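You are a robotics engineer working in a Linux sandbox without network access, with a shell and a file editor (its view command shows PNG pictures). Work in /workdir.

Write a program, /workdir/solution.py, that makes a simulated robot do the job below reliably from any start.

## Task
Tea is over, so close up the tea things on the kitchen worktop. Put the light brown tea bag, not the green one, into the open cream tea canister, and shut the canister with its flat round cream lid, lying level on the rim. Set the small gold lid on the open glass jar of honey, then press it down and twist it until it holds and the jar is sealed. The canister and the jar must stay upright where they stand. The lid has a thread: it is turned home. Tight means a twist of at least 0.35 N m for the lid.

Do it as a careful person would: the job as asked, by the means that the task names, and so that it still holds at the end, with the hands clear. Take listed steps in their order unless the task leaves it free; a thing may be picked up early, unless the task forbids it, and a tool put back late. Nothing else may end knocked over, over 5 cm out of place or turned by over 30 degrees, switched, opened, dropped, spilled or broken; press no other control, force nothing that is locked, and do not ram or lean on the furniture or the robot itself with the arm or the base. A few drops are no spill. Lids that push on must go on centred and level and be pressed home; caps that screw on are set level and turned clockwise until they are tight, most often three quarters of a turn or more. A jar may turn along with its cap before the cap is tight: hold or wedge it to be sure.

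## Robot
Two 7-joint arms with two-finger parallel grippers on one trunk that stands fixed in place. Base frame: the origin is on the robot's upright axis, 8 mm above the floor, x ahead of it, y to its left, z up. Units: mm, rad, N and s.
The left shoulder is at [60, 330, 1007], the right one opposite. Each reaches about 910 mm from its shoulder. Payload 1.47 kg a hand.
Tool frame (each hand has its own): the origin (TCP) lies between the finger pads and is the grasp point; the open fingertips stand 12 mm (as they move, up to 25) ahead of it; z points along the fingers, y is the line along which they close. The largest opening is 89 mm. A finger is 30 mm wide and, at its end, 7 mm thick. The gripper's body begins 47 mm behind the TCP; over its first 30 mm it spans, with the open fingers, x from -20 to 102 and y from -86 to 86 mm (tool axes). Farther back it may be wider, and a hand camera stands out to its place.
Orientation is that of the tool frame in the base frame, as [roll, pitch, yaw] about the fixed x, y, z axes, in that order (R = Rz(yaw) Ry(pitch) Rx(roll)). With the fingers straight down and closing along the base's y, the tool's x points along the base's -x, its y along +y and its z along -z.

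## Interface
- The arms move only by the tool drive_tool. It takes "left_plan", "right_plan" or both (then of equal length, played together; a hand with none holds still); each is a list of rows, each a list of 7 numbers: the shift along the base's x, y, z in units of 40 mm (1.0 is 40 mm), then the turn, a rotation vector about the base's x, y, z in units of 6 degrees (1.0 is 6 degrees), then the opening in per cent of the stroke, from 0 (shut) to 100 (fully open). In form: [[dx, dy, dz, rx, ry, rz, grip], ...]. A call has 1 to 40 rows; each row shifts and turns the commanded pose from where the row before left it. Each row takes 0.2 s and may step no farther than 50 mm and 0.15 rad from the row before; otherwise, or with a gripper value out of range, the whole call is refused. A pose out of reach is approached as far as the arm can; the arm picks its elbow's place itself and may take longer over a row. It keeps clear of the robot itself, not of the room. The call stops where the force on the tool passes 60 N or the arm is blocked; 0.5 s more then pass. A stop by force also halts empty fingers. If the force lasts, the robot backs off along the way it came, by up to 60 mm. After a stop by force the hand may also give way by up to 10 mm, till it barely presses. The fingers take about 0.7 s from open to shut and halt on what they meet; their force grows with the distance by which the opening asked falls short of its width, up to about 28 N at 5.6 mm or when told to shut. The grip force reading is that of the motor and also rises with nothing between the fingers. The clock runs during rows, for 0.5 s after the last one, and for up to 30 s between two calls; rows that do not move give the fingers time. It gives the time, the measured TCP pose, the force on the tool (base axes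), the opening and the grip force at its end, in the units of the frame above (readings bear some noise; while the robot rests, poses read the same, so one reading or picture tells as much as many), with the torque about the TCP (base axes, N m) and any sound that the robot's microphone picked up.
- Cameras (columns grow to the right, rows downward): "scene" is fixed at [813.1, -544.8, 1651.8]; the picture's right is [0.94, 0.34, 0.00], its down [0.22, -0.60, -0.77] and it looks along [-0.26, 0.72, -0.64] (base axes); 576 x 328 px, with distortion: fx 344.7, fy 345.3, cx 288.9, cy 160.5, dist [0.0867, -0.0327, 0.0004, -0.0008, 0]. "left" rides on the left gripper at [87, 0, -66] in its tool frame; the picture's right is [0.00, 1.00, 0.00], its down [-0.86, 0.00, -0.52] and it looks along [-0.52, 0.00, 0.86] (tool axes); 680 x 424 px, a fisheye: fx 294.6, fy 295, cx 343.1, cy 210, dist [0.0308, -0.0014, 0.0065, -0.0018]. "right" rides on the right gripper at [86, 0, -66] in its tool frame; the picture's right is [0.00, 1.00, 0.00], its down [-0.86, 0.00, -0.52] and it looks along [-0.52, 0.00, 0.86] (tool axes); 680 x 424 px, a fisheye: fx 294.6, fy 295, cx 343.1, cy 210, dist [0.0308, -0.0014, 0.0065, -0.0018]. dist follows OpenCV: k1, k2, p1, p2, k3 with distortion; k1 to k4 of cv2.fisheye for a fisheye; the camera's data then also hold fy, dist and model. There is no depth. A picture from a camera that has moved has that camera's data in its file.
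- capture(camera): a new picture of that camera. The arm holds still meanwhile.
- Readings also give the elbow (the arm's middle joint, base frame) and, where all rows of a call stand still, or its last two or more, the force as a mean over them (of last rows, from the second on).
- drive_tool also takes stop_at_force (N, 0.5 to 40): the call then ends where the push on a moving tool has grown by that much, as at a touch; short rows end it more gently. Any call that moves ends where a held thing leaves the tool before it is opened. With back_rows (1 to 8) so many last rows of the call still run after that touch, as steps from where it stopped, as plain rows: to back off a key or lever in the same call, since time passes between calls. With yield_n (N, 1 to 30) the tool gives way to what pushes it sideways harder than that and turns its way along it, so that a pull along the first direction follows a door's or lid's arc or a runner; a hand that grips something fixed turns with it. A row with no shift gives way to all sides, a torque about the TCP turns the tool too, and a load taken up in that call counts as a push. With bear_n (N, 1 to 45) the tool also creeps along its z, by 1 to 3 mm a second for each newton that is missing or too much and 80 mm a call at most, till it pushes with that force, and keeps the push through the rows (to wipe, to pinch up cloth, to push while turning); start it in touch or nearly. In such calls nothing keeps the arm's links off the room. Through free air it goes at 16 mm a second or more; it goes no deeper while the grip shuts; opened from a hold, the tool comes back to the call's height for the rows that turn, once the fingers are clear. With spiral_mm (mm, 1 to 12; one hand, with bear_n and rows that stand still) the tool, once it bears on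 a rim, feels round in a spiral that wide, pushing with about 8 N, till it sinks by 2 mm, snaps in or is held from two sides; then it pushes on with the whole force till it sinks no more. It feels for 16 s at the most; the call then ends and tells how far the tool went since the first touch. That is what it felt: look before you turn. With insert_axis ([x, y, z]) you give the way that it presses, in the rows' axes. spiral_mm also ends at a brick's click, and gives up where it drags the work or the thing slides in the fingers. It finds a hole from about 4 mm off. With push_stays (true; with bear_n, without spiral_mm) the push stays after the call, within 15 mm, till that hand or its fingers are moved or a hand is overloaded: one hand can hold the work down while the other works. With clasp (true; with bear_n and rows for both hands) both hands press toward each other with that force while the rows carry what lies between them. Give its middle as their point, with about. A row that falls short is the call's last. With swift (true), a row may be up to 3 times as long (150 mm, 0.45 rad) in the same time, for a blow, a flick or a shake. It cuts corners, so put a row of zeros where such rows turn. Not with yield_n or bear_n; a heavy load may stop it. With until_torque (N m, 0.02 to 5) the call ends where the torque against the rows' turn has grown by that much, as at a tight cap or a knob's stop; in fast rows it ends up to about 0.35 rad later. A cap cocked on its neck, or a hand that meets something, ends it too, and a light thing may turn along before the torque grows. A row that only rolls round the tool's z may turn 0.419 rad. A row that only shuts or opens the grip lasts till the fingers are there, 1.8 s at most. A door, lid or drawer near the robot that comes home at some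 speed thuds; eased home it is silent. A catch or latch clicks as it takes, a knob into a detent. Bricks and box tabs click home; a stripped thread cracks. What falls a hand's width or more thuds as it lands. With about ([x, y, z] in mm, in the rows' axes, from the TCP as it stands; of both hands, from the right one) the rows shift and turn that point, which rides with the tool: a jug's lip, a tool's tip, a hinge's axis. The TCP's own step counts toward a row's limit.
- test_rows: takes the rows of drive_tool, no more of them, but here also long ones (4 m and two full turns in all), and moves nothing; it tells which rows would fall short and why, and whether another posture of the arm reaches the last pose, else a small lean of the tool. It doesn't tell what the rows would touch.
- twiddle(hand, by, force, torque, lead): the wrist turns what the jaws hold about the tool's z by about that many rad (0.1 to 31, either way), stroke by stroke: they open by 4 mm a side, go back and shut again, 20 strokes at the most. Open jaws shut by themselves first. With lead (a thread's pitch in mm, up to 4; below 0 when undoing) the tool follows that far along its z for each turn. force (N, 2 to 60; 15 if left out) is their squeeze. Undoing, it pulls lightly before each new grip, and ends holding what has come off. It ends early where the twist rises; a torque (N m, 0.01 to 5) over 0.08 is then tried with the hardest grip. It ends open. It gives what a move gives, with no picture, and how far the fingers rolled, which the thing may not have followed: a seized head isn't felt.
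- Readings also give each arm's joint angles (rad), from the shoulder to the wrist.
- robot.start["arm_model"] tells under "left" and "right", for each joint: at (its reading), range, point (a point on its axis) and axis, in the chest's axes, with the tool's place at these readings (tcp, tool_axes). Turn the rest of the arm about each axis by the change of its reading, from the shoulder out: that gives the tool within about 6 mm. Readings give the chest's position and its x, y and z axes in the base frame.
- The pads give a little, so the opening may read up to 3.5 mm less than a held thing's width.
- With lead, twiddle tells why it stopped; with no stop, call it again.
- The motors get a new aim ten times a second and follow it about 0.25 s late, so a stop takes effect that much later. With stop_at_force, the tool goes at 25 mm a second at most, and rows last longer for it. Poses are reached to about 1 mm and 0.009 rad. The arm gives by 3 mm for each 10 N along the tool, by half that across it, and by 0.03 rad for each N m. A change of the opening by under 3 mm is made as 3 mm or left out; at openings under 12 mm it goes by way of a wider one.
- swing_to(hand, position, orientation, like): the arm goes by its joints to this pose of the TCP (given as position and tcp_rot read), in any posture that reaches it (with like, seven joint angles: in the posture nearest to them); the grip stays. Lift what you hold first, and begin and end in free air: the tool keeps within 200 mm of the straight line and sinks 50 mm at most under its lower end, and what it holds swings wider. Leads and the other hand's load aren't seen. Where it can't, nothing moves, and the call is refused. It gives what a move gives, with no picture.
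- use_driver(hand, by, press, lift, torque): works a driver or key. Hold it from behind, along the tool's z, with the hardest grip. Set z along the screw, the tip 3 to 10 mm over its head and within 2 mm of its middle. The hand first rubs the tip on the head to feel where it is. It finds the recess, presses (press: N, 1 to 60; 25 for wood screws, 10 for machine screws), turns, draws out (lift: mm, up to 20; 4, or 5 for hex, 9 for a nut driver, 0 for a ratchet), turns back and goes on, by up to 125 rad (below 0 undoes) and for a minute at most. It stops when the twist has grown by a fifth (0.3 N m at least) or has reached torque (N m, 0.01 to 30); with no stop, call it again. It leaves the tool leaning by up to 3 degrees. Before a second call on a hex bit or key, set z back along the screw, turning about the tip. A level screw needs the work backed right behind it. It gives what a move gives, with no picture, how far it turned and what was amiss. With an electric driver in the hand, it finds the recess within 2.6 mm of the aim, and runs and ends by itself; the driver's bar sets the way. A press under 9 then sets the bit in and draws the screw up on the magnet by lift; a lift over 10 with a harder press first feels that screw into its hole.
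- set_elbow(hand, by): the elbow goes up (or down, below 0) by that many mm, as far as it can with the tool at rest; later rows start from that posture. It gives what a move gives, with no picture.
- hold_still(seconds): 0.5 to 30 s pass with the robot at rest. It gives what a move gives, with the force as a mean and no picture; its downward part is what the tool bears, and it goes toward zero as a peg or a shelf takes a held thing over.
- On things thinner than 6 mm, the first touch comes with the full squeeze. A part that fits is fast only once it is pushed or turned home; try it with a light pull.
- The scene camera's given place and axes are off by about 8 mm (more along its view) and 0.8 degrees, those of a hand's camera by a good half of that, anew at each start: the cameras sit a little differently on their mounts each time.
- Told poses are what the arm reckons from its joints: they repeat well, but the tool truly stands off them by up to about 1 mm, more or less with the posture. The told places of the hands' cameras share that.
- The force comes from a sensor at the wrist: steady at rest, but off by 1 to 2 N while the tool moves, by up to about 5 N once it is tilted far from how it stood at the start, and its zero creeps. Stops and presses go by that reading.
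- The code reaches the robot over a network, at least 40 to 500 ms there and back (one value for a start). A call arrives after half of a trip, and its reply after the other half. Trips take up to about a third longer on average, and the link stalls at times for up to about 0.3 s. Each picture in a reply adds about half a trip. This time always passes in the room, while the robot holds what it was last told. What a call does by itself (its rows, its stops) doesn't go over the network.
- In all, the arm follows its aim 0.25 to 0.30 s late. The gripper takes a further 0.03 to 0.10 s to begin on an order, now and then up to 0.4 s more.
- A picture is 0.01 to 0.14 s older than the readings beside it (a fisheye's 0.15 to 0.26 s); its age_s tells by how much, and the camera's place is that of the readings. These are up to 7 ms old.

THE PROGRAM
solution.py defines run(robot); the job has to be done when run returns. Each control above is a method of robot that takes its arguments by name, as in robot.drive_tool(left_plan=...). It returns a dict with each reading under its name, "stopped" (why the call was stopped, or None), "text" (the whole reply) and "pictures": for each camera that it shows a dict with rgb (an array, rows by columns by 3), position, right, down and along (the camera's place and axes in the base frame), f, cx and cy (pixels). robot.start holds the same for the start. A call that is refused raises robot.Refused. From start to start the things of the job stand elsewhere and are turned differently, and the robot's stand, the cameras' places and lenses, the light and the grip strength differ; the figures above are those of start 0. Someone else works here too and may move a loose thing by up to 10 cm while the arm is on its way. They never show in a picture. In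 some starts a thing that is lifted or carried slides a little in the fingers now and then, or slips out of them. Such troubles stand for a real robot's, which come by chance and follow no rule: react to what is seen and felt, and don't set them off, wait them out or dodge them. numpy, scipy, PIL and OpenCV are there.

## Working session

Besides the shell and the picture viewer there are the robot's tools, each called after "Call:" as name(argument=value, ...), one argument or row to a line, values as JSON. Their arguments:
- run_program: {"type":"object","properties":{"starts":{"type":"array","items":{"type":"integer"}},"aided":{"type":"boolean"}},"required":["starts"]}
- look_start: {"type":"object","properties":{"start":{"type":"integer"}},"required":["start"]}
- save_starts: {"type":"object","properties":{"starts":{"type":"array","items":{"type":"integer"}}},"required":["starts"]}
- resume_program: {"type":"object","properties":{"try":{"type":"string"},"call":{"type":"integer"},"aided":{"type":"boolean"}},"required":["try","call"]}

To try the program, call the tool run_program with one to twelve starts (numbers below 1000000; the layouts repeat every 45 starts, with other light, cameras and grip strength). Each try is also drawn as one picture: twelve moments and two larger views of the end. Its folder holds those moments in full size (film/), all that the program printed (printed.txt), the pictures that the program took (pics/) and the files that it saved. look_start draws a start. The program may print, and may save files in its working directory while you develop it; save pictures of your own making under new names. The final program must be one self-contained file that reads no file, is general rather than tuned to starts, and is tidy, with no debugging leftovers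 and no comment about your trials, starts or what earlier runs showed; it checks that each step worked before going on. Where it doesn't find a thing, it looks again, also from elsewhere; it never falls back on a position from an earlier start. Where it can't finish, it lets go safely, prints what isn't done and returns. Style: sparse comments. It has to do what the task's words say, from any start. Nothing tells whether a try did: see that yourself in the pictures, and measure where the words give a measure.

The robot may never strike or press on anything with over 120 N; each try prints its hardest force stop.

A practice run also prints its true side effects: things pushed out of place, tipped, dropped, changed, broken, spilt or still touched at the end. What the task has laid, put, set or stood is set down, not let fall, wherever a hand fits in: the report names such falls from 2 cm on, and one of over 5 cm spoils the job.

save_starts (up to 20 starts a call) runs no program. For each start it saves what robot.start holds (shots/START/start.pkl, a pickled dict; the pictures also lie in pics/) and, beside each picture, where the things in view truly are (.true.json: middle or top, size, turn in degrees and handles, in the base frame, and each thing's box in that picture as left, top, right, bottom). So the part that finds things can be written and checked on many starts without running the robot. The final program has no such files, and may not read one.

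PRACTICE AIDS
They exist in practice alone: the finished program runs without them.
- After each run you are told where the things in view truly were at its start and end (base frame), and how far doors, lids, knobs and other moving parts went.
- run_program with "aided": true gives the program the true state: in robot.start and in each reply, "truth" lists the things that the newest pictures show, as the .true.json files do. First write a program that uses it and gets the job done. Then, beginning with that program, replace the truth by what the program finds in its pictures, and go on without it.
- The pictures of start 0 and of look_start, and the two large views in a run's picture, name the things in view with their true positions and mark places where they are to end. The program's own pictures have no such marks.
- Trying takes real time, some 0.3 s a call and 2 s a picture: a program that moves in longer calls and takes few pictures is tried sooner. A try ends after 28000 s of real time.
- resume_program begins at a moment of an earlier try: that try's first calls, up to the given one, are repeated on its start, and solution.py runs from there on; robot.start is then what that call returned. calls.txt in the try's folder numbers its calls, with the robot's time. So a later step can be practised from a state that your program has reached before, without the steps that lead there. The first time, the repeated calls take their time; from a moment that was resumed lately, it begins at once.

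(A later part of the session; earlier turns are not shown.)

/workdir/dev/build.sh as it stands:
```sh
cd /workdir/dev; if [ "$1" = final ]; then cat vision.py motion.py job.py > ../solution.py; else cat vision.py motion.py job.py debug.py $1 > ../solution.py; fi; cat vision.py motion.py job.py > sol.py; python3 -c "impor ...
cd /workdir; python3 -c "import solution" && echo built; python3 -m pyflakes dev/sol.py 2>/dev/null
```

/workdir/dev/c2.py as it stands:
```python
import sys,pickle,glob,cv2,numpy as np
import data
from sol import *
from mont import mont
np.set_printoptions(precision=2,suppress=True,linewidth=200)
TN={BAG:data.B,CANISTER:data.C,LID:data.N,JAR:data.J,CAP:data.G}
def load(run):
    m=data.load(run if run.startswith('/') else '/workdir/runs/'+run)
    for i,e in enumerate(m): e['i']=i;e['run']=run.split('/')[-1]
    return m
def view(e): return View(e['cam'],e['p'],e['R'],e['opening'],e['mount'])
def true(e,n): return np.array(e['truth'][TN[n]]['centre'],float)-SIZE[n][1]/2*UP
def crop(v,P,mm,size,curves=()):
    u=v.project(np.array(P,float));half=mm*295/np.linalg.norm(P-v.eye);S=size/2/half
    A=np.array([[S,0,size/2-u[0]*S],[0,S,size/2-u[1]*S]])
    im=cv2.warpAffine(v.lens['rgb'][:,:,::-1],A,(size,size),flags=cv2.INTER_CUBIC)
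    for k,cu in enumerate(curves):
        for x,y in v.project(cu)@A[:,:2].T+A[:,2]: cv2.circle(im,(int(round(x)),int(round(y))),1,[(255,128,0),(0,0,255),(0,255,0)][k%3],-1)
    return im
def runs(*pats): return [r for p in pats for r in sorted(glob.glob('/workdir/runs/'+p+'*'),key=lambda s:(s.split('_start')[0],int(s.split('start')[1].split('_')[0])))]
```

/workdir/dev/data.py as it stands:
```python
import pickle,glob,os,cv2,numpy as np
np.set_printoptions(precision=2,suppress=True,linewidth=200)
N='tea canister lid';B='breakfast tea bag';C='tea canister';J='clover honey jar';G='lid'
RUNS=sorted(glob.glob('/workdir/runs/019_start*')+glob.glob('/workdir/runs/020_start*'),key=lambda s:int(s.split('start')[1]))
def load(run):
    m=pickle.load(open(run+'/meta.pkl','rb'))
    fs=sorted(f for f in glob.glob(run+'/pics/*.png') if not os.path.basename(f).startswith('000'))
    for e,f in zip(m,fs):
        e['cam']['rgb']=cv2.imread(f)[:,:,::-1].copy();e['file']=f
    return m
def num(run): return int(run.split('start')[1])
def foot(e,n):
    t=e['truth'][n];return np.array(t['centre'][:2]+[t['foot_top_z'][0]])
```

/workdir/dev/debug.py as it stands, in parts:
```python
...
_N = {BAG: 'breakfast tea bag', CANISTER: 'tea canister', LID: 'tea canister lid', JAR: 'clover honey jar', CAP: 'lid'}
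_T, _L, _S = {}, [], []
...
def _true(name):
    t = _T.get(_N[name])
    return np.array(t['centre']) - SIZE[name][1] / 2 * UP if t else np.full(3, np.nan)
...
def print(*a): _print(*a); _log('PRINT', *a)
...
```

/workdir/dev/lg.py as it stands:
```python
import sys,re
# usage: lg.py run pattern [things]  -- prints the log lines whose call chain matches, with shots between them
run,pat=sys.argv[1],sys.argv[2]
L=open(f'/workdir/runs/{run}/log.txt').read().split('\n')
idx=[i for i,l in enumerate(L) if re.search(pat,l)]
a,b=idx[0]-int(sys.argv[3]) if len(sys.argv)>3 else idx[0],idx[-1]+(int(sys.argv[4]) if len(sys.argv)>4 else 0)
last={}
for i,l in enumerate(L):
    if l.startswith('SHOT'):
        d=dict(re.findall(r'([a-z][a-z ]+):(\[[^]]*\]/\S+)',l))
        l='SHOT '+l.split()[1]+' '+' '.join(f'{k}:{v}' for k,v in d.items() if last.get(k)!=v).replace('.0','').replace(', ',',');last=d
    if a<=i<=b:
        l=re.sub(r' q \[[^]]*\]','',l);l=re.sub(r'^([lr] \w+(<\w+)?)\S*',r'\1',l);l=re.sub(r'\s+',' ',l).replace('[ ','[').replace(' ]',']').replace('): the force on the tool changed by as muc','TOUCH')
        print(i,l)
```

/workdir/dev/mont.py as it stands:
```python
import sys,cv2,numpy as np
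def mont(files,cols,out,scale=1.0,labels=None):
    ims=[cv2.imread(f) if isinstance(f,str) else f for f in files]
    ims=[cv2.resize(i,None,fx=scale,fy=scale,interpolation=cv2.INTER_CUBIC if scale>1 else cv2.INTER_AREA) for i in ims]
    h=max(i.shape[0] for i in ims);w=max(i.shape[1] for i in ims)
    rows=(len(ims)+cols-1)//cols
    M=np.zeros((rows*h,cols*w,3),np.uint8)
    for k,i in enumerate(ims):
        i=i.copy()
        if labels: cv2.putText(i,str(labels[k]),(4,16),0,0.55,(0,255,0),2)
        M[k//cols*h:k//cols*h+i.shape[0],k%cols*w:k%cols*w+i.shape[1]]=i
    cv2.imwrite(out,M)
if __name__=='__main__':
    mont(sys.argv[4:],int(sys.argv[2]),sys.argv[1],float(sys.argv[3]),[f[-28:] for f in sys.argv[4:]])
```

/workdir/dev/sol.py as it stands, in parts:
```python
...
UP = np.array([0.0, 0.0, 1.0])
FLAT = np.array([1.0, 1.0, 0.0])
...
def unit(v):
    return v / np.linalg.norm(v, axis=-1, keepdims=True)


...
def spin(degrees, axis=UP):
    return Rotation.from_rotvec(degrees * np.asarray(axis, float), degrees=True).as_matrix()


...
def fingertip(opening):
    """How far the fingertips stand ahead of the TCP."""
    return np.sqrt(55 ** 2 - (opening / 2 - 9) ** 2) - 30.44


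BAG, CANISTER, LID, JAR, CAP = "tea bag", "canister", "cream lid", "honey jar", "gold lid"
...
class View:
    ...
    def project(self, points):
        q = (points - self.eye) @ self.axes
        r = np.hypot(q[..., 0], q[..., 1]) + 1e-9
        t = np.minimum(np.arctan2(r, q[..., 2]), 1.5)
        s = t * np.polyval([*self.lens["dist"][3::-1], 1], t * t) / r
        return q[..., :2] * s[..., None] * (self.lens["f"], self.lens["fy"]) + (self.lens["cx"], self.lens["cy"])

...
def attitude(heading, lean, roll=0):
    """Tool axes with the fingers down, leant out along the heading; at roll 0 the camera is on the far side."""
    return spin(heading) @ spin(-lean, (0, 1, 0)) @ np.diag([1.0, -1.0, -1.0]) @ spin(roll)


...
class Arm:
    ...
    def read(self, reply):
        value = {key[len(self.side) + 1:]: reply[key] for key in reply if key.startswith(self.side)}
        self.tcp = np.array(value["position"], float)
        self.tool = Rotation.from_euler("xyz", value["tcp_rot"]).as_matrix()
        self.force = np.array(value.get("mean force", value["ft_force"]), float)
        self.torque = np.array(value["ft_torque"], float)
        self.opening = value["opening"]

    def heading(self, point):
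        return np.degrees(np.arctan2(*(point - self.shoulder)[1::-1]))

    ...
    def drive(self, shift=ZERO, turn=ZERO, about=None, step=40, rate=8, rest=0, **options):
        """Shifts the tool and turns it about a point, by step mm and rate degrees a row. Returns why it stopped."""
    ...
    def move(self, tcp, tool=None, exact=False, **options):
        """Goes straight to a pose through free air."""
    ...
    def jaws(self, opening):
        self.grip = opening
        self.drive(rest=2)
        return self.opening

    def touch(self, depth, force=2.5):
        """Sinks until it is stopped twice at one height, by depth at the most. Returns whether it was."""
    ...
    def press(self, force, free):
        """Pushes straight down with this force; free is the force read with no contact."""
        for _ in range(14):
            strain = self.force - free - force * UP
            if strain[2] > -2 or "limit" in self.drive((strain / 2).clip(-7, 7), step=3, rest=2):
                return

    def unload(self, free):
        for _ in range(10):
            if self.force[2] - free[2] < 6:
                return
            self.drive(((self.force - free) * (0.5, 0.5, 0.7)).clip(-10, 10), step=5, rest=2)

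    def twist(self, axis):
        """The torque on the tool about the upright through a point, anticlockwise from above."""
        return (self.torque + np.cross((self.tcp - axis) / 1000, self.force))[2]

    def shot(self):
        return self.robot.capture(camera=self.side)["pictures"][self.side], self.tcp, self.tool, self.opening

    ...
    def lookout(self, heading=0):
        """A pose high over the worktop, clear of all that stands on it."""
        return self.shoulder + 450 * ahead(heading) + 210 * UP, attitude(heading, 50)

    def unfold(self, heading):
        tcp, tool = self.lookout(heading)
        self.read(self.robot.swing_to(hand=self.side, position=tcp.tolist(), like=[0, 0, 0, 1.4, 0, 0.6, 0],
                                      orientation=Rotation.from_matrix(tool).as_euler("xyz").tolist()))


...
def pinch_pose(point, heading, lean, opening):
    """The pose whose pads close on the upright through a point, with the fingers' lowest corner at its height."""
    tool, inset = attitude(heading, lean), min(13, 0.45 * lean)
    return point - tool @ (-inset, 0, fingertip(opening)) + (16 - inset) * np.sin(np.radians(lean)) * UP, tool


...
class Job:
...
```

Call:
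resume_program(
  try="024_start1",
  call=284,
  aided=true,
)

```text
start 1: the program ran to its end; ended at 797 s after 179 calls; force stops 0; side effects: none; picture: runs/025_start1/film.png
truly, at the start (base frame, mm): breakfast tea bag middle [616.0, -384.0, 914.0], turned -50.0 degrees; tea canister middle [715.0, -470.0, 978.0], turned -50.0 degrees; tea canister lid middle [750.0, -310.0, 924.0], turned -50.0 degrees; clover honey jar middle [504.0, -610.0, 967.0], turned 161.0 degrees; lid middle [327.0, -692.0, 918.0], turned -50.0 degrees; large glass board middle [348.0, -687.0, 908.0], turned -50.0 degrees
truly, at the end (base frame, mm): breakfast tea bag middle [716.0, -465.0, 918.0], turned -12.0 degrees; tea canister middle [716.0, -466.0, 978.0], turned -50.0 degrees; tea canister lid middle [716.0, -466.0, 1051.0], turned -65.0 degrees; clover honey jar middle [499.0, -618.0, 967.0], turned 41.0 degrees; lid middle [499.0, -618.0, 1020.0], turned -63.0 degrees
truly, parts that move: front right ring knob turns from 0 (shut) to 165 (open) degrees: 0 at the start, 0 to 0 on the way, 0 at the end; back right ring knob turns from 0 (shut) to 165 (open) degrees: 0 at the start, 0 to 0 on the way, 0 at the end; top oven dial turns from 0 (shut) to 200 (open) degrees: 0 at the start, 0 to 0 on the way, 0 at the end; kettle lid turns from 0 (shut) to 82 (open) degrees: -0 at the start, -0 to -0 on the way, -0 at the end; cutlery unit right drawer slides from 0 (shut) to 417 (open) mm: 0 at the start, 0 to 0 on the way, 0 at the end
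start jar [ 502.  -612.   910.5] 119.0 0 cap 14.0
slide 1.1/39 -0.3/39 -1.1/40 -2.8/39 -3.5/39 -4.3/40 -4.9/39 -3.7/39 -4.1/40 -4.6/41 -5.5/41 -6.5/40
after jar [ 503.  -608.   910.5] 118.0 0 cap 14.0
slide 1.5/40 3.7/40 6.1/41 6.2/39 7.4/41 8.0/40 6.5/39 8.1/41 6.9/40 6.7/39 7.9/41 6.7/40
after jar [ 502.  -616.   910.5] 118.0 0 cap 13.0
turn (0, 0, 0) (0, 0) 17 27 23 22 20 23 21 24 31 26 [-0.4 -0.2 49.7] [ 1.2 -1.7  0.1]
after jar [ 502.  -618.   910.5] 103.0 0 cap -1.0
turn (0, 0, 0) (0, 6) 22 21 20 18 14 16 20 19 20 18 [ 0.4  3.6 49.8] [ 1.5 -5.9  0.1]
after jar [ 501.  -624.   910.5] 88.0 0 cap -17.0
turn (0, 0, 0) (0, -10) 18 22 24 24 21 24 19 18 16 19 [-2.3 -7.3 49.9] [-1.6  8.4  0.1]
after jar [ 500.  -612.   910.5] 73.0 0 cap -31.0
turn (0, 0, 0) (8, 0) -1 14 0 6 11 14 16 23 23 22 [ 5.1 -1.6 50.3] [-7.6 -3.4 -1.1]
after jar [ 493.  -616.   910.5] 57.0 0 cap -48.0
turn (0, 0, 0) (-8, 0) 11 16 14 21 23 21 24 24 19 24 [-4.6  0.  49. ] [ 7.8 -0.3  0.2]
after jar [ 499.  -618.   910.5] 41.0 0 cap -63.0
```

```bash
cd /workdir/dev && cat > x2.py <<'EOF'

def _run(robot):
    job = Job(robot); arm = job.arms[1]; arm.mount = np.zeros(6)
    for t in robot.start['truth']: _T[t['name']] = t
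    for a in job.arms: a.unfold(0)
    arm.move(*arm.lookout(-40)); arm.shot()
    axis = _true(JAR) + 125 * UP; own = arm.heading(axis); arm.grip = 44
    arm.move(*pinch_pose(axis + 30 * UP, own, 10, 57)); arm.shot(); axis = _true(JAR) + 125 * UP
    arm.move(*pinch_pose(axis, own, 10, 57), exact=True)
    free, idle, tool = arm.force, arm.twist(axis), arm.tool
    arm.touch(30, 4); arm.press(50, free); out = []; p0 = arm.tcp
    for k in range(12):
        strain = arm.force - arm.tool @ tool.T @ free - 52 * UP
        arm.drive((0.3 * strain).clip(-8, 8), -1.5 * UP, axis, rest=2); out.append(1000 * (arm.twist(axis + arm.tcp - p0) - idle) / (arm.force - free)[2])
    print('table mm', np.round(np.mean(out[4:]), 1), np.round(np.std(out[4:]), 1)); arm.unload(free); arm.move(arm.tcp + 50 * UP)
    arm.grip = 70
    for h in (170, 50, 20):
        arm.shot(); c = _true(CAP); arm.move(*pinch_pose(c + h * UP, arm.heading(c), 5, 57))
    arm.shot(); c = _true(CAP)
    for h in (20, 9): arm.move(*pinch_pose(c + h * UP, arm.heading(c), 5, 57), exact=True)
    free = arm.force; arm.jaws(0); z = arm.tcp[2]; out = []
    while arm.tcp[2] > z - 5 and arm.force[2] < 52:
        arm.drive((0.3 * (arm.force - free)) * FLAT - 2.5 * UP, rest=2); out.append('%.0f/%.1f' % ((arm.force - free)[2], z - arm.tcp[2]))
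    print('pad', *out[-6:], robot.hold_still(seconds=0.5)['right_gripper_force']); arm.unload(free); arm.jaws(70); arm.move(arm.tcp + 200 * UP)
EOF
sh build.sh x2.py
```

```text
built
```

Call:
run_program(
  starts=[1,46,91,136,37,82,127,172],
  aided=true,
)

```text
start 1: the program ran to its end; ended at 104 s after 67 calls; force stops 0; side effects: none; picture: runs/026_start1/film.png
truly, at the start (base frame, mm): breakfast tea bag middle [616.0, -384.0, 914.0], turned -50.0 degrees; tea canister middle [715.0, -470.0, 978.0], turned -50.0 degrees; tea canister lid middle [750.0, -310.0, 924.0], turned -50.0 degrees; clover honey jar middle [504.0, -610.0, 967.0], turned 161.0 degrees; lid middle [327.0, -692.0, 918.0], turned -50.0 degrees; large glass board middle [348.0, -687.0, 908.0], turned -50.0 degrees
truly, at the end (base frame, mm): breakfast tea bag middle [616.0, -384.0, 914.0], turned -50.0 degrees; tea canister middle [715.0, -470.0, 978.0], turned -50.0 degrees; tea canister lid middle [750.0, -310.0, 924.0], turned -50.0 degrees; clover honey jar middle [504.0, -606.0, 967.0], turned 148.0 degrees
truly, parts that move: front right ring knob turns from 0 (shut) to 165 (open) degrees: 0 at the start, 0 to 0 on the way, 0 at the end
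table mm 6.2 0.4
pad 32/0.1 38/0.1 40/0.2 45/0.2 48/0.4 45/5.3 27.8

start 46: the program ran to its end; ended at 103 s after 68 calls; force stops 0; side effects: none; picture: runs/026_start46/film.png
truly, at the start (base frame, mm): breakfast tea bag middle [615.0, -384.0, 914.0], turned -50.0 degrees; tea canister middle [715.0, -470.0, 978.0], turned -50.0 degrees; tea canister lid middle [750.0, -310.0, 924.0], turned -50.0 degrees; clover honey jar middle [504.0, -610.0, 967.0], turned 160.0 degrees
truly, at the end (base frame, mm): breakfast tea bag middle [615.0, -384.0, 914.0], turned -50.0 degrees; tea canister middle [715.0, -470.0, 978.0], turned -50.0 degrees; tea canister lid middle [750.0, -310.0, 924.0], turned -50.0 degrees; clover honey jar middle [508.0, -589.0, 967.0], turned 132.0 degrees
table mm 2.4 1.6
pad 26/0.3 29/0.4 33/0.9 34/1.8 34/3.8 34/6.8 27.7

start 91: the program ran to its end; ended at 108 s after 72 calls; force stops 0; side effects: none; picture: runs/026_start91/film.png
truly, at the start (base frame, mm): breakfast tea bag middle [615.0, -384.0, 914.0], turned -50.0 degrees; tea canister middle [715.0, -470.0, 978.0], turned -50.0 degrees; tea canister lid middle [750.0, -310.0, 924.0], turned -50.0 degrees; clover honey jar middle [504.0, -610.0, 967.0], turned 160.0 degrees
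truly, at the end (base frame, mm): breakfast tea bag middle [615.0, -384.0, 914.0], turned -50.0 degrees; tea canister middle [715.0, -470.0, 978.0], turned -50.0 degrees; tea canister lid middle [750.0, -310.0, 924.0], turned -50.0 degrees; clover honey jar middle [507.0, -583.0, 967.0], turned 141.0 degrees
table mm 5.3 0.7
pad 31/0.0 34/0.0 39/0.2 39/1.5 39/3.9 37/7.8 27.7

start 136: the program ran to its end; ended at 118 s after 71 calls; force stops 0; side effects: none; picture: runs/026_start136/film.png
truly, at the start (base frame, mm): breakfast tea bag middle [616.0, -384.0, 914.0], turned -50.0 degrees; tea canister middle [715.0, -470.0, 978.0], turned -50.0 degrees; tea canister lid middle [750.0, -310.0, 924.0], turned -50.0 degrees; clover honey jar middle [504.0, -610.0, 967.0], turned 161.0 degrees
truly, at the end (base frame, mm): breakfast tea bag middle [616.0, -384.0, 914.0], turned -50.0 degrees; tea canister middle [715.0, -470.0, 978.0], turned -50.0 degrees; tea canister lid middle [750.0, -310.0, 924.0], turned -50.0 degrees; clover honey jar middle [478.0, -641.0, 967.0], turned 165.0 degrees
table mm 5.2 1.2
pad 15/0.1 17/0.1 21/0.1 22/1.0 22/3.7 20/7.7 20.7

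start 37: the program ran to its end; ended at 110 s after 72 calls; force stops 0; side effects: none; picture: runs/026_start37/film.png
truly, at the start (base frame, mm): breakfast tea bag middle [578.0, -369.0, 919.0], turned -47.0 degrees; tea canister middle [681.0, -450.0, 983.0], turned -47.0 degrees; tea canister lid middle [708.0, -288.0, 928.0], turned -47.0 degrees; clover honey jar middle [496.0, -667.0, 972.0], turned -79.0 degrees
truly, at the end (base frame, mm): breakfast tea bag middle [578.0, -369.0, 919.0], turned -47.0 degrees; tea canister middle [681.0, -450.0, 983.0], turned -47.0 degrees; tea canister lid middle [708.0, -288.0, 928.0], turned -47.0 degrees; clover honey jar middle [493.0, -676.0, 972.0], turned -71.0 degrees
table mm -0.6 0.8
pad 34/0.2 38/0.2 42/0.2 45/0.2 48/0.4 40/9.0 27.0

start 82: the program ran to its end; ended at 124 s after 67 calls; force stops 0; side effects: none; picture: runs/026_start82/film.png
truly, at the start (base frame, mm): breakfast tea bag middle [577.0, -369.0, 919.0], turned -47.0 degrees; tea canister middle [681.0, -450.0, 983.0], turned -47.0 degrees; tea canister lid middle [708.0, -288.0, 928.0], turned -47.0 degrees; clover honey jar middle [496.0, -667.0, 972.0], turned -79.0 degrees; lid middle [304.0, -691.0, 923.0], turned -47.0 degrees
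truly, at the end (base frame, mm): breakfast tea bag middle [577.0, -369.0, 919.0], turned -47.0 degrees; tea canister middle [681.0, -450.0, 983.0], turned -47.0 degrees; tea canister lid middle [708.0, -288.0, 928.0], turned -47.0 degrees; clover honey jar middle [503.0, -660.0, 972.0], turned -97.0 degrees
truly, parts that move: dial turns from 0 (shut) to 355 (open) degrees: 0 at the start, 0 to 0 on the way, 0 at the end
table mm 4.1 0.2
pad 36/0.1 40/0.1 43/0.1 49/0.2 52/0.2 58/0.3 28.0

start 127: the program ran to its end; ended at 112 s after 75 calls; force stops 0; side effects: none; picture: runs/026_start127/film.png
truly, at the start (base frame, mm): breakfast tea bag middle [578.0, -369.0, 919.0], turned -47.0 degrees; tea canister middle [681.0, -450.0, 983.0], turned -47.0 degrees; tea canister lid middle [708.0, -288.0, 928.0], turned -47.0 degrees; clover honey jar middle [496.0, -667.0, 972.0], turned -79.0 degrees
truly, at the end (base frame, mm): breakfast tea bag middle [578.0, -369.0, 919.0], turned -47.0 degrees; tea canister middle [681.0, -450.0, 983.0], turned -47.0 degrees; tea canister lid middle [708.0, -288.0, 928.0], turned -47.0 degrees; clover honey jar middle [462.0, -698.0, 972.0], turned -83.0 degrees
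table mm 4.6 0.3
pad 31/0.2 37/0.2 39/0.2 45/0.2 48/0.2 53/0.2 27.7

start 172: the program ran to its end; ended at 109 s after 62 calls; force stops 0; side effects: none; picture: runs/026_start172/film.png
truly, at the start (base frame, mm): breakfast tea bag middle [578.0, -369.0, 919.0], turned -47.0 degrees; tea canister middle [681.0, -450.0, 983.0], turned -47.0 degrees; tea canister lid middle [708.0, -288.0, 928.0], turned -47.0 degrees; clover honey jar middle [496.0, -667.0, 972.0], turned -79.0 degrees
truly, at the end (base frame, mm): breakfast tea bag middle [578.0, -369.0, 919.0], turned -47.0 degrees; tea canister middle [681.0, -450.0, 983.0], turned -47.0 degrees; tea canister lid middle [708.0, -288.0, 928.0], turned -47.0 degrees; clover honey jar middle [513.0, -649.0, 972.0], turned -108.0 degrees
table mm 45.4 81.6
pad 35/0.4 38/0.4 42/0.6 47/0.7 51/0.9 53/1.0 24.9
```

```bash
cd /workdir/dev && for r in 024_start6 024_start7 024_start21 021_start0 021_start2 021_start6 021_start19 022_start1; do echo -n "$r: "; grep -E '^[lr] (make_stroke|screw|stroke)' ../runs/$r/log.txt | grep -E 'op (5[5-9]|4[0-9]|3[0-9])' | sed -E 's/.*F \[ *([^ ]+) +([^ ]+) +([^] ]+) *\] Tz ([^ ]+).*q \[[^]]*\] *(.?).*/\4(\3)\5/' | head -28 | tr '\n' ' '; echo; done
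cat > t.py <<'EOF'
from c2 import *
ims=[]
for run in ('024_start31','024_start21','024_start7'):
    m=load(run)
    es=[e for e in m if e.get('mount') is not None and TN[JAR] in e['truth']]
    def sc(e):
        v=view(e);P=true(e,JAR)+90*UP;d=P-v.eye;u=v.project(P)
        return (np.linalg.norm(d)+400*abs(unit(d)[2])) if 60<u[0]<620 and 40<u[1]<330 else 1e9
    e=min(es,key=sc);v=view(e);P=true(e,JAR);s=unit(np.cross(P-v.eye,UP));print(e['i'],P-v.eye)
    ims.append(crop(v,P+75*UP,65,450,[np.array([P+k*34*s+h*UP for k in(1,-1) for h in range(0,121,10)])]))
cv2.imwrite('o.png',np.hstack(ims))
EOF
python3 t.py
```

```text
024_start6: 0.03(7.) 0.03(7.3) 0.03(6.5) 0.01(8.2) 0.06(8.7) 0.02(1.2)d 0.38(8.5) 0.67(8.8) 
024_start7: 0.00(7.3) 0.01(6.8) 0.03(6.6) 0.03(6.5) -0.29(0.9)) 0.25(6.9) 0.24(7.5) 0.30(7.3) 0.29(7.6) 0.30(7.6) 0.31(8.4) 0.32(7.6) 0.39(8.2) 0.46(8.1) -0.02(0.7): 0.29(7.) 0.56(7.7) 
024_start21: 0.26(5.5) 0.28(5.1) 0.34(6.6) 0.27(5.8) 0.32(5.8) 0.29(5.9) 0.31(6.1) 0.27(5.6) 0.32(5.8) 0.36(6.1) 0.35(5.9) 0.33(6.7) 0.37(5.7) 0.36(0.5)) 0.83(7.2) 
021_start0: -0.38(4.7) -0.39(4.2) -0.39(4.5) -0.43(4.2) -0.25(4.5) -0.73(0.8)) -0.24(0.) -0.15(0.2) -0.10(0.1) 
021_start2: 
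021_start6: 
021_start19: 0.01(4.8) 0.01(5.5) 0.02(4.8) -0.08(0.7)) 0.23(0.2) 0.25(0.2) 0.27(0.1) 0.27(0.2) 0.42(-0.1) 0.97(0.1) 
022_start1: 0.00(-0.3) 0.01(0.) 0.07(49.9) 0.01(-0.1) 0.04(5.7)d 0.06(4.1) 0.05(4.3) 0.06(4.2) 0.05(4.4) 0.03(0.3) 0.06(5.7) -0.01(0.4) 0.06(5.5) 0.02(-0.3) 0.00(4.4) 0.03(0.) 0.05(2.8) 0.00(-0.3) 0.04(2.9) 0.01(-0.4) 0.05(3.5) 0.00(-0.4) -0.02(1.7)) 0.00(1.7)) 0.01(2.4) 0.03(2.5) 0.02(2.7) 0.00(2.4) 
31 [ 118.04  125.12 -164.17]
29 [  52.66   10.29 -275.46]
80 [  25.71  -30.55 -267.75]
```

View /workdir/dev/o.png

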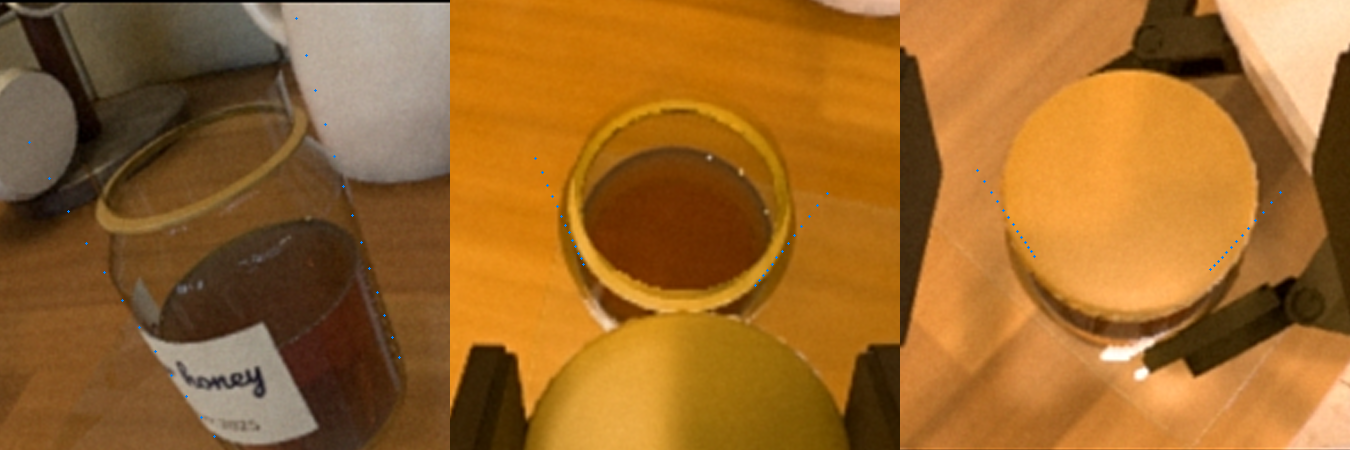

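```bash
cd /workdir/dev && cat > x1.py <<'EOF'

def _run(robot):
    job = Job(robot); arm = job.arms[1]; arm.mount = np.zeros(6)
    arm.shot()
    for al, hB, d in ((24, 76, 0), (24, 76, 9), (24, 76, 13), (24, 76, 16), (24, 76, 19), (24, 76, 22), (24, 82, 16), (24, 70, 16), (16, 76, 19), (32, 76, 19)):
        jar = _true(JAR); F = spin(arm.heading(jar)); y0 = _T[_N[JAR]]['yaw']
        tool = spin(-al, F[:, 0]) @ attitude(arm.heading(jar), 0)
        B, A = np.array([-d, np.sqrt(34 ** 2 - d * d), hB]), np.array([-d, -np.sqrt(28.7 ** 2 - d * d), 115])
        w = (F @ (A - B)) @ tool[:, 1]
        tcp = jar + F @ B - tool @ (15, -w / 2, fingertip(w))
        arm.grip = min(89, w + 12)
        arm.move(tcp + 55 * UP, tool); arm.move(tcp, tool, exact=True, step=8); free = arm.force
        arm.jaws(w + 3)
        arm.grip = w - 9; arm.drive(-3 * UP, step=1, rest=3); o1, f1 = arm.opening, (arm.force - free) @ F
        arm.press(20, free); r = robot.hold_still(seconds=1); arm.read(r); arm.shot()
        print(al, hB, d, 'w %.1f' % w, o1, arm.opening, 'G', r['right_gripper_force'], f1, (arm.force - free) @ F, 'cap', (_true(CAP) - jar) @ F, 'tilt', _T[_N[JAR]]['tilt'], 'hand', (arm.tcp - tcp) @ F, 'yaw', _T[_N[JAR]]['yaw'] - y0, (_T[_N[CAP]]['yaw'] - _T[_N[JAR]]['yaw']) % 360)
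        arm.unload(free); arm.jaws(min(89, w + 14)); arm.move(tcp + 55 * UP, tool, step=10); arm.shot()
EOF
sh build.sh x1.py
```

```text
built
```

Call:
resume_program(
  try="024_start1",
  call=284,
  aided=true,
)

```text
start 1: the program ran to its end; ended at 736 s after 148 calls; force stops 0; side effects: none; picture: runs/027_start1/film.png
truly, at the start (base frame, mm): breakfast tea bag middle [616.0, -384.0, 914.0], turned -50.0 degrees; tea canister middle [715.0, -470.0, 978.0], turned -50.0 degrees; tea canister lid middle [750.0, -310.0, 924.0], turned -50.0 degrees; clover honey jar middle [504.0, -610.0, 967.0], turned 161.0 degrees; lid middle [327.0, -692.0, 918.0], turned -50.0 degrees; large glass board middle [348.0, -687.0, 908.0], turned -50.0 degrees
truly, at the end (base frame, mm): tea canister middle [716.0, -466.0, 978.0], turned -50.0 degrees; tea canister lid middle [716.0, -466.0, 1051.0], turned -65.0 degrees; clover honey jar middle [514.0, -616.0, 967.0], turned 107.0 degrees; lid middle [514.0, -616.0, 1020.0], turned 3.0 degrees
24 76 0 w 73.1 72.3 72.3 G 22.4 [-1.7  0.3  6.4] [ 0.3 -0.  19.3] cap [  1.4  -0.3 102. ] tilt 0 hand [0.4 0.1 0.5] yaw -1.0 256.0
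24 76 9 w 70.7 68.4 68.4 G 17.1 [-2.   0.6  6. ] [ 0.3 -1.2 18.2] cap [  0.   0. 102.] tilt 0 hand [-0.4  0.2  0.9] yaw 0.0 256.0
24 76 13 w 67.9 66.3 66.3 G 19.1 [-1.1  0.2  5.5] [-2.6  0.2 19. ] cap [  0.8   0.5 102. ] tilt 0 hand [0.1 0.  0.3] yaw 0.0 255.0
24 76 16 w 65.0 63.3 63.3 G 20.6 [-0.8 -0.1  5.2] [ 0.5 -0.2 18.3] cap [  0.5  -0.8 102. ] tilt 0 hand [-0.   0.1  0.2] yaw -1.0 256.0
24 76 19 w 61.3 57.9 57.6 G 15.7 [-1.7  0.1  6.7] [-0.8 -0.8 18.1] cap [  0.5  -0.8 102. ] tilt 0 hand [-0.1 -0.4  1.3] yaw -4.0 255.0
24 76 22 w 56.4 47.1 47.7 G 1.9 [-0.7 -0.2  0.8] [-0.2 -0.2 18.3] cap [  7.5   1.2 102. ] tilt 0 hand [ -0.2  -0.3 -35.9] yaw 5.0 256.0
24 82 16 w 62.6 56.7 57.9 G 10.7 [-1.8 -1.5  8. ] [ 0.4  0.2 19.3] cap [  1.4  -0.3 102. ] tilt 0 hand [-0.1 -0.8  1.5] yaw -2.0 256.0
24 70 16 w 67.5 64.5 64.5 G 15.3 [-2.4  0.2  8.4] [ 0.  -1.  18.1] cap [ -0.3  -1.4 102. ] tilt 0 hand [-0.9 -0.6  1.3] yaw -4.0 255.0
16 76 19 w 58.5 54.9 49.2 G 0.1 [-1.   0.1  5.8] [ 0.7  1.  17.5] cap [  7.8   2.6 102. ] tilt 1 hand [  0.3   0.1 -31.9] yaw 2.0 257.0
32 76 19 w 62.8 59.7 59.7 G 15.6 [-2.1 -0.8  7.9] [ 0.4 -0.2 19.3] cap [  0.   0. 102.] tilt 0 hand [-0.4 -0.4  1.7] yaw -1.0 255.0
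```

```bash
cd /workdir/dev && python3 lg.py 024_start31 'push 12' 9 0 2>/dev/null | grep -v 'r make_stroke.*F.*Tz.*op 5[0-9.]* $' | head -32 | cut -c1-110; python3 lg.py 024_start7 'push 8' 0 0 | tail -32 | cut -c1-110 | grep -v CALL
```

```text
263 CALL sight_gold_lid [0.5 1.2 101.8]
264 r move<screw p [886.5 -106.2 1043.3] d [-0.1 -0.7 -39.5] F [2.2 0.1 0.5] Tz 0.18 op 68.0 
265 r jaws<make_stroke p [886.6 -106.4 1043.5] d [0.1 -0.2 0.2] F [1.9 0.3 0.5] Tz 0.13 op 56.7 
266 r press<make_stroke p [886.4 -106.5 1043.5] d [-0.2 -0.1 0.] F [2.2 0.7 6.3] Tz 0.15 op 56.7 
267 r press<make_stroke p [886.1 -106.5 1043.4] d [-0.3 0. -0.1] F [2.8 0.4 8.8] Tz 0.13 op 56.7 
268 r press<make_stroke p [886.5 -106.4 1043.3] d [0.4 0.1 -0.1] F [0.7 0.2 10.7] Tz 0.13 op 56.7 
270 r unload<make_stroke p [882.8 -94.4 1043.4] d [-0.3 0. 0.] F [4.4 0.8 4.4] Tz -0.09 op 56.7 
271 r jaws<make_stroke p [882.8 -94.3 1043.5] d [0. 0.1 0.1] F [2.2 0.8 -0.6] Tz -0.13 op 68.0 
272 CALL make_stroke False push 12 
273 r move<screw p [881.7 -95.1 1037.5] d [-1.1 -0.8 -6.] F [2.2 0.7 -0.8] Tz -0.15 op 68.0 
274 r move<screw p [882.9 -93.9 1043.4] d [1.2 1.2 5.9] F [2. 1.1 -0.5] Tz -0.20 op 68.0 
275 r screw<tighten_gold_lid p [885.8 -105.4 1043.8] d [2.9 -11.5 0.4] F [1.9 0.1 0.8] Tz 0.15 op 68.0 
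276 r move<screw p [885.9 -105.7 1042.2] d [0.1 -0.3 -1.6] F [2.1 0.2 0.3] Tz 0.15 op 68.0 
277 r move<screw p [886.1 -105.7 1043.4] d [0.2 0. 1.2] F [2. 0.5 0.5] Tz 0.10 op 68.0 
278 r jaws<make_stroke p [885.9 -105.4 1043.8] d [-0.2 0.3 0.4] F [1.6 0.4 0.3] Tz 0.13 op 56.7 
279 r press<make_stroke p [885.3 -105.2 1043.8] d [-0.6 0.2 0.] F [1.2 0.9 5.9] Tz 0.17 op 56.7 
280 r press<make_stroke p [885.1 -105.3 1043.7] d [-0.2 -0.1 -0.1] F [1.8 1.1 8.8] Tz 0.20 op 56.7 
281 r press<make_stroke p [885.1 -105.3 1043.6] d [0. 0. -0.1] F [2.1 1.2 10.6] Tz 0.18 op 56.7 
283 r unload<make_stroke p [883.3 -93.8 1043.4] d [-0.2 -0.1 0.1] F [3.8 0.9 4.6] Tz -0.11 op 56.7 
284 r jaws<make_stroke p [883.3 -93.6 1043.4] d [0. 0.2 0.] F [1.9 0.9 -0.5] Tz -0.14 op 68.0 
285 CALL make_stroke False push 12 
286 r move<screw p [883.5 -93.6 1037.1] d [0.2 0. -6.3] F [1.7 1. -0.8] Tz -0.18 op 68.0 
287 r move<screw p [883. -93.8 1043.5] d [-0.5 -0.2 6.4] F [1.8 1.2 -0.6] Tz -0.22 op 68.0 
288 r screw<tighten_gold_lid p [885.5 -104.2 1042.5] d [2.5 -10.4 -1.] F [2. 0. 0.1] Tz 0.15 op 68.0 
289 r move<screw p [886.5 -105.5 1044.1] d [1. -1.3 1.6] F [2.2 0. 0.5] Tz 0.16 op 68.0 
290 r move<screw p [885.7 -106.4 1043.3] d [-0.8 -0.9 -0.8] F [2.1 0. 0.5] Tz 0.17 op 68.0 
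291 r move<screw p [886.3 -105.1 1043.1] d [0.6 1.3 -0.2] F [2. 0.2 0.7] Tz 0.15 op 68.0 
292 r jaws<make_stroke p [886.3 -105. 1043.] d [0. 0.1 -0.1] F [1.7 0.3 0.5] Tz 0.13 op 57.1 
293 r press<make_stroke p [886.1 -105.2 1042.9] d [-0.2 -0.2 -0.1] F [2.3 0.8 6.4] Tz 0.09 op 57.1 
294 r press<make_stroke p [886.4 -105.2 1042.8] d [0.3 0. -0.1] F [-0.4 0.1 9.1] Tz 0.09 op 57.1 
295 r press<make_stroke p [885.5 -105.3 1043.1] d [-0.9 -0.1 0.3] F [4.4 1.2 10.7] Tz 0.14 op 57.1 
296 r press<make_stroke p [886.1 -105.4 1042.5] d [0.6 -0.1 -0.6] F [0.4 0.6 11.4] Tz 0.13 op 57.1 
458 l press<make_stroke p [667.8 55.3 1050.3] d [0.1 0. -0.1] F [-0.7 0.2 4.6] Tz 0.05 op 57.0 
459 l press<make_stroke p [667.8 55.2 1050.3] d [0. -0.1 0.] F [-1.3 0.5 6.6] Tz 0.04 op 57.0 
460 l make_stroke<g p [676.5 59.4 1050.1] d [8.7 4.2 -0.2] F [0.1 0.2 0.9] Tz -0.29 op 57.0 ): the torque grew
461 l press<make_stroke p [677.1 59. 1050.1] d [0.6 -0.4 0.] F [-1.4 0.6 4.6] Tz -0.18 op 57.0 
462 l press<make_stroke p [677. 59. 1050.1] d [-0.1 0. 0.] F [-0.7 0.5 6.8] Tz -0.11 op 57.0 
463 l make_stroke<g p [677.3 59.4 1050.1] d [0.3 0.4 0.] F [-1.1 -0.6 6.9] Tz 0.25 op 57.0 
464 l make_stroke<g p [677.5 59.5 1050.1] d [0.2 0.1 0.] F [-0.2 -0.5 7.5] Tz 0.24 op 57.0 
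465 l make_stroke<g p [677.6 59.3 1050.1] d [0.1 -0.2 0.] F [0.5 0.2 7.3] Tz 0.30 op 57.0 
466 l make_stroke<g p [678.4 59.2 1049.9] d [0.8 -0.1 -0.2] F [0.2 -0.1 7.6] Tz 0.29 op 57.0 
467 l make_stroke<g p [678.8 59.4 1049.8] d [0.4 0.2 -0.1] F [-1.4 0.1 7.6] Tz 0.30 op 57.0 
468 l make_stroke<g p [678.7 59.5 1049.9] d [-0.1 0.1 0.1] F [-0.3 0.5 8.4] Tz 0.31 op 57.0 
469 l make_stroke<g p [678.9 59.3 1049.9] d [0.2 -0.2 0.] F [1.1 -0.1 7.6] Tz 0.32 op 57.0 
470 l make_stroke<g p [679.5 59.3 1049.9] d [0.6 0. 0.] F [-0.5 0.3 8.2] Tz 0.39 op 57.0 
471 l make_stroke<g p [680.3 59. 1050.] d [0.8 -0.3 0.1] F [-0.7 -0.1 8.1] Tz 0.46 op 57.7 
472 l unload<make_stroke p [680. 59.3 1050.1] d [-0.3 0.3 0.1] F [0.2 0.5 1.1] Tz 0.47 op 57.7 
473 l jaws<make_stroke p [679.6 58.5 1049.9] d [-0.4 -0.8 -0.2] F [0.1 -0.4 0.2] Tz -0.05 op 67.5 
475 l move<screw p [679.6 58.5 1050.] d [0. 0. 0.1] F [0. -0.7 0.2] Tz -0.06 op 67.5 
476 l screw<tighten_gold_lid p [666.4 54.2 1049.7] d [-13.2 -4.3 -0.3] F [-0.2 -0.2 -0.1] Tz 0.04 op 67.5 
477 l move<screw p [669. 54.5 1051.1] d [2.6 0.3 1.4] F [-0.3 -0.3 -0.1] Tz 0.06 op 67.5 
478 l move<screw p [667.5 53.7 1050.] d [-1.5 -0.8 -1.1] F [0.1 -0.3 0.1] Tz 0.01 op 67.5 
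479 l jaws<make_stroke p [668. 54.7 1050.6] d [0.5 1. 0.6] F [0.4 1. 1.6] Tz 0.04 op 57.7 
480 l press<make_stroke p [668.1 54.9 1050.5] d [0.1 0.2 -0.1] F [0.2 1.4 5.8] Tz 0.08 op 57.7 
481 l press<make_stroke p [668.1 54.9 1050.4] d [0. 0. -0.1] F [-0. 1.2 6.8] Tz 0.13 op 57.7 
482 l make_stroke<g p [668.3 55. 1050.3] d [0.2 0.1 -0.1] F [0.3 0.4 0.7] Tz -0.02 op 57.7 : the torque grew b
483 l press<make_stroke p [668.2 55. 1050.2] d [-0.1 0. -0.1] F [0.4 0.9 5.] Tz 0.01 op 57.7 
484 l press<make_stroke p [668.3 55.1 1050.2] d [0.1 0.1 0.] F [-0.4 0.5 6.3] Tz 0.00 op 57.7 
485 l make_stroke<g p [668.8 55.3 1050.2] d [0.5 0.2 0.] F [-0.7 0.2 7.] Tz 0.29 op 57.7 
486 l make_stroke<g p [668.9 55.5 1050.2] d [0.1 0.2 0.] F [0.9 -0.8 7.7] Tz 0.56 op 57.7 
487 l unload<make_stroke p [669.2 55.8 1050.2] d [0.3 0.3 0.] F [-0.2 -1.1 2.6] Tz 0.55 op 57.7 
488 l jaws<make_stroke p [669.7 56.9 1049.3] d [0.5 1.1 -0.9] F [-0.1 -0.6 0.8] Tz 0.01 op 67.5 
```

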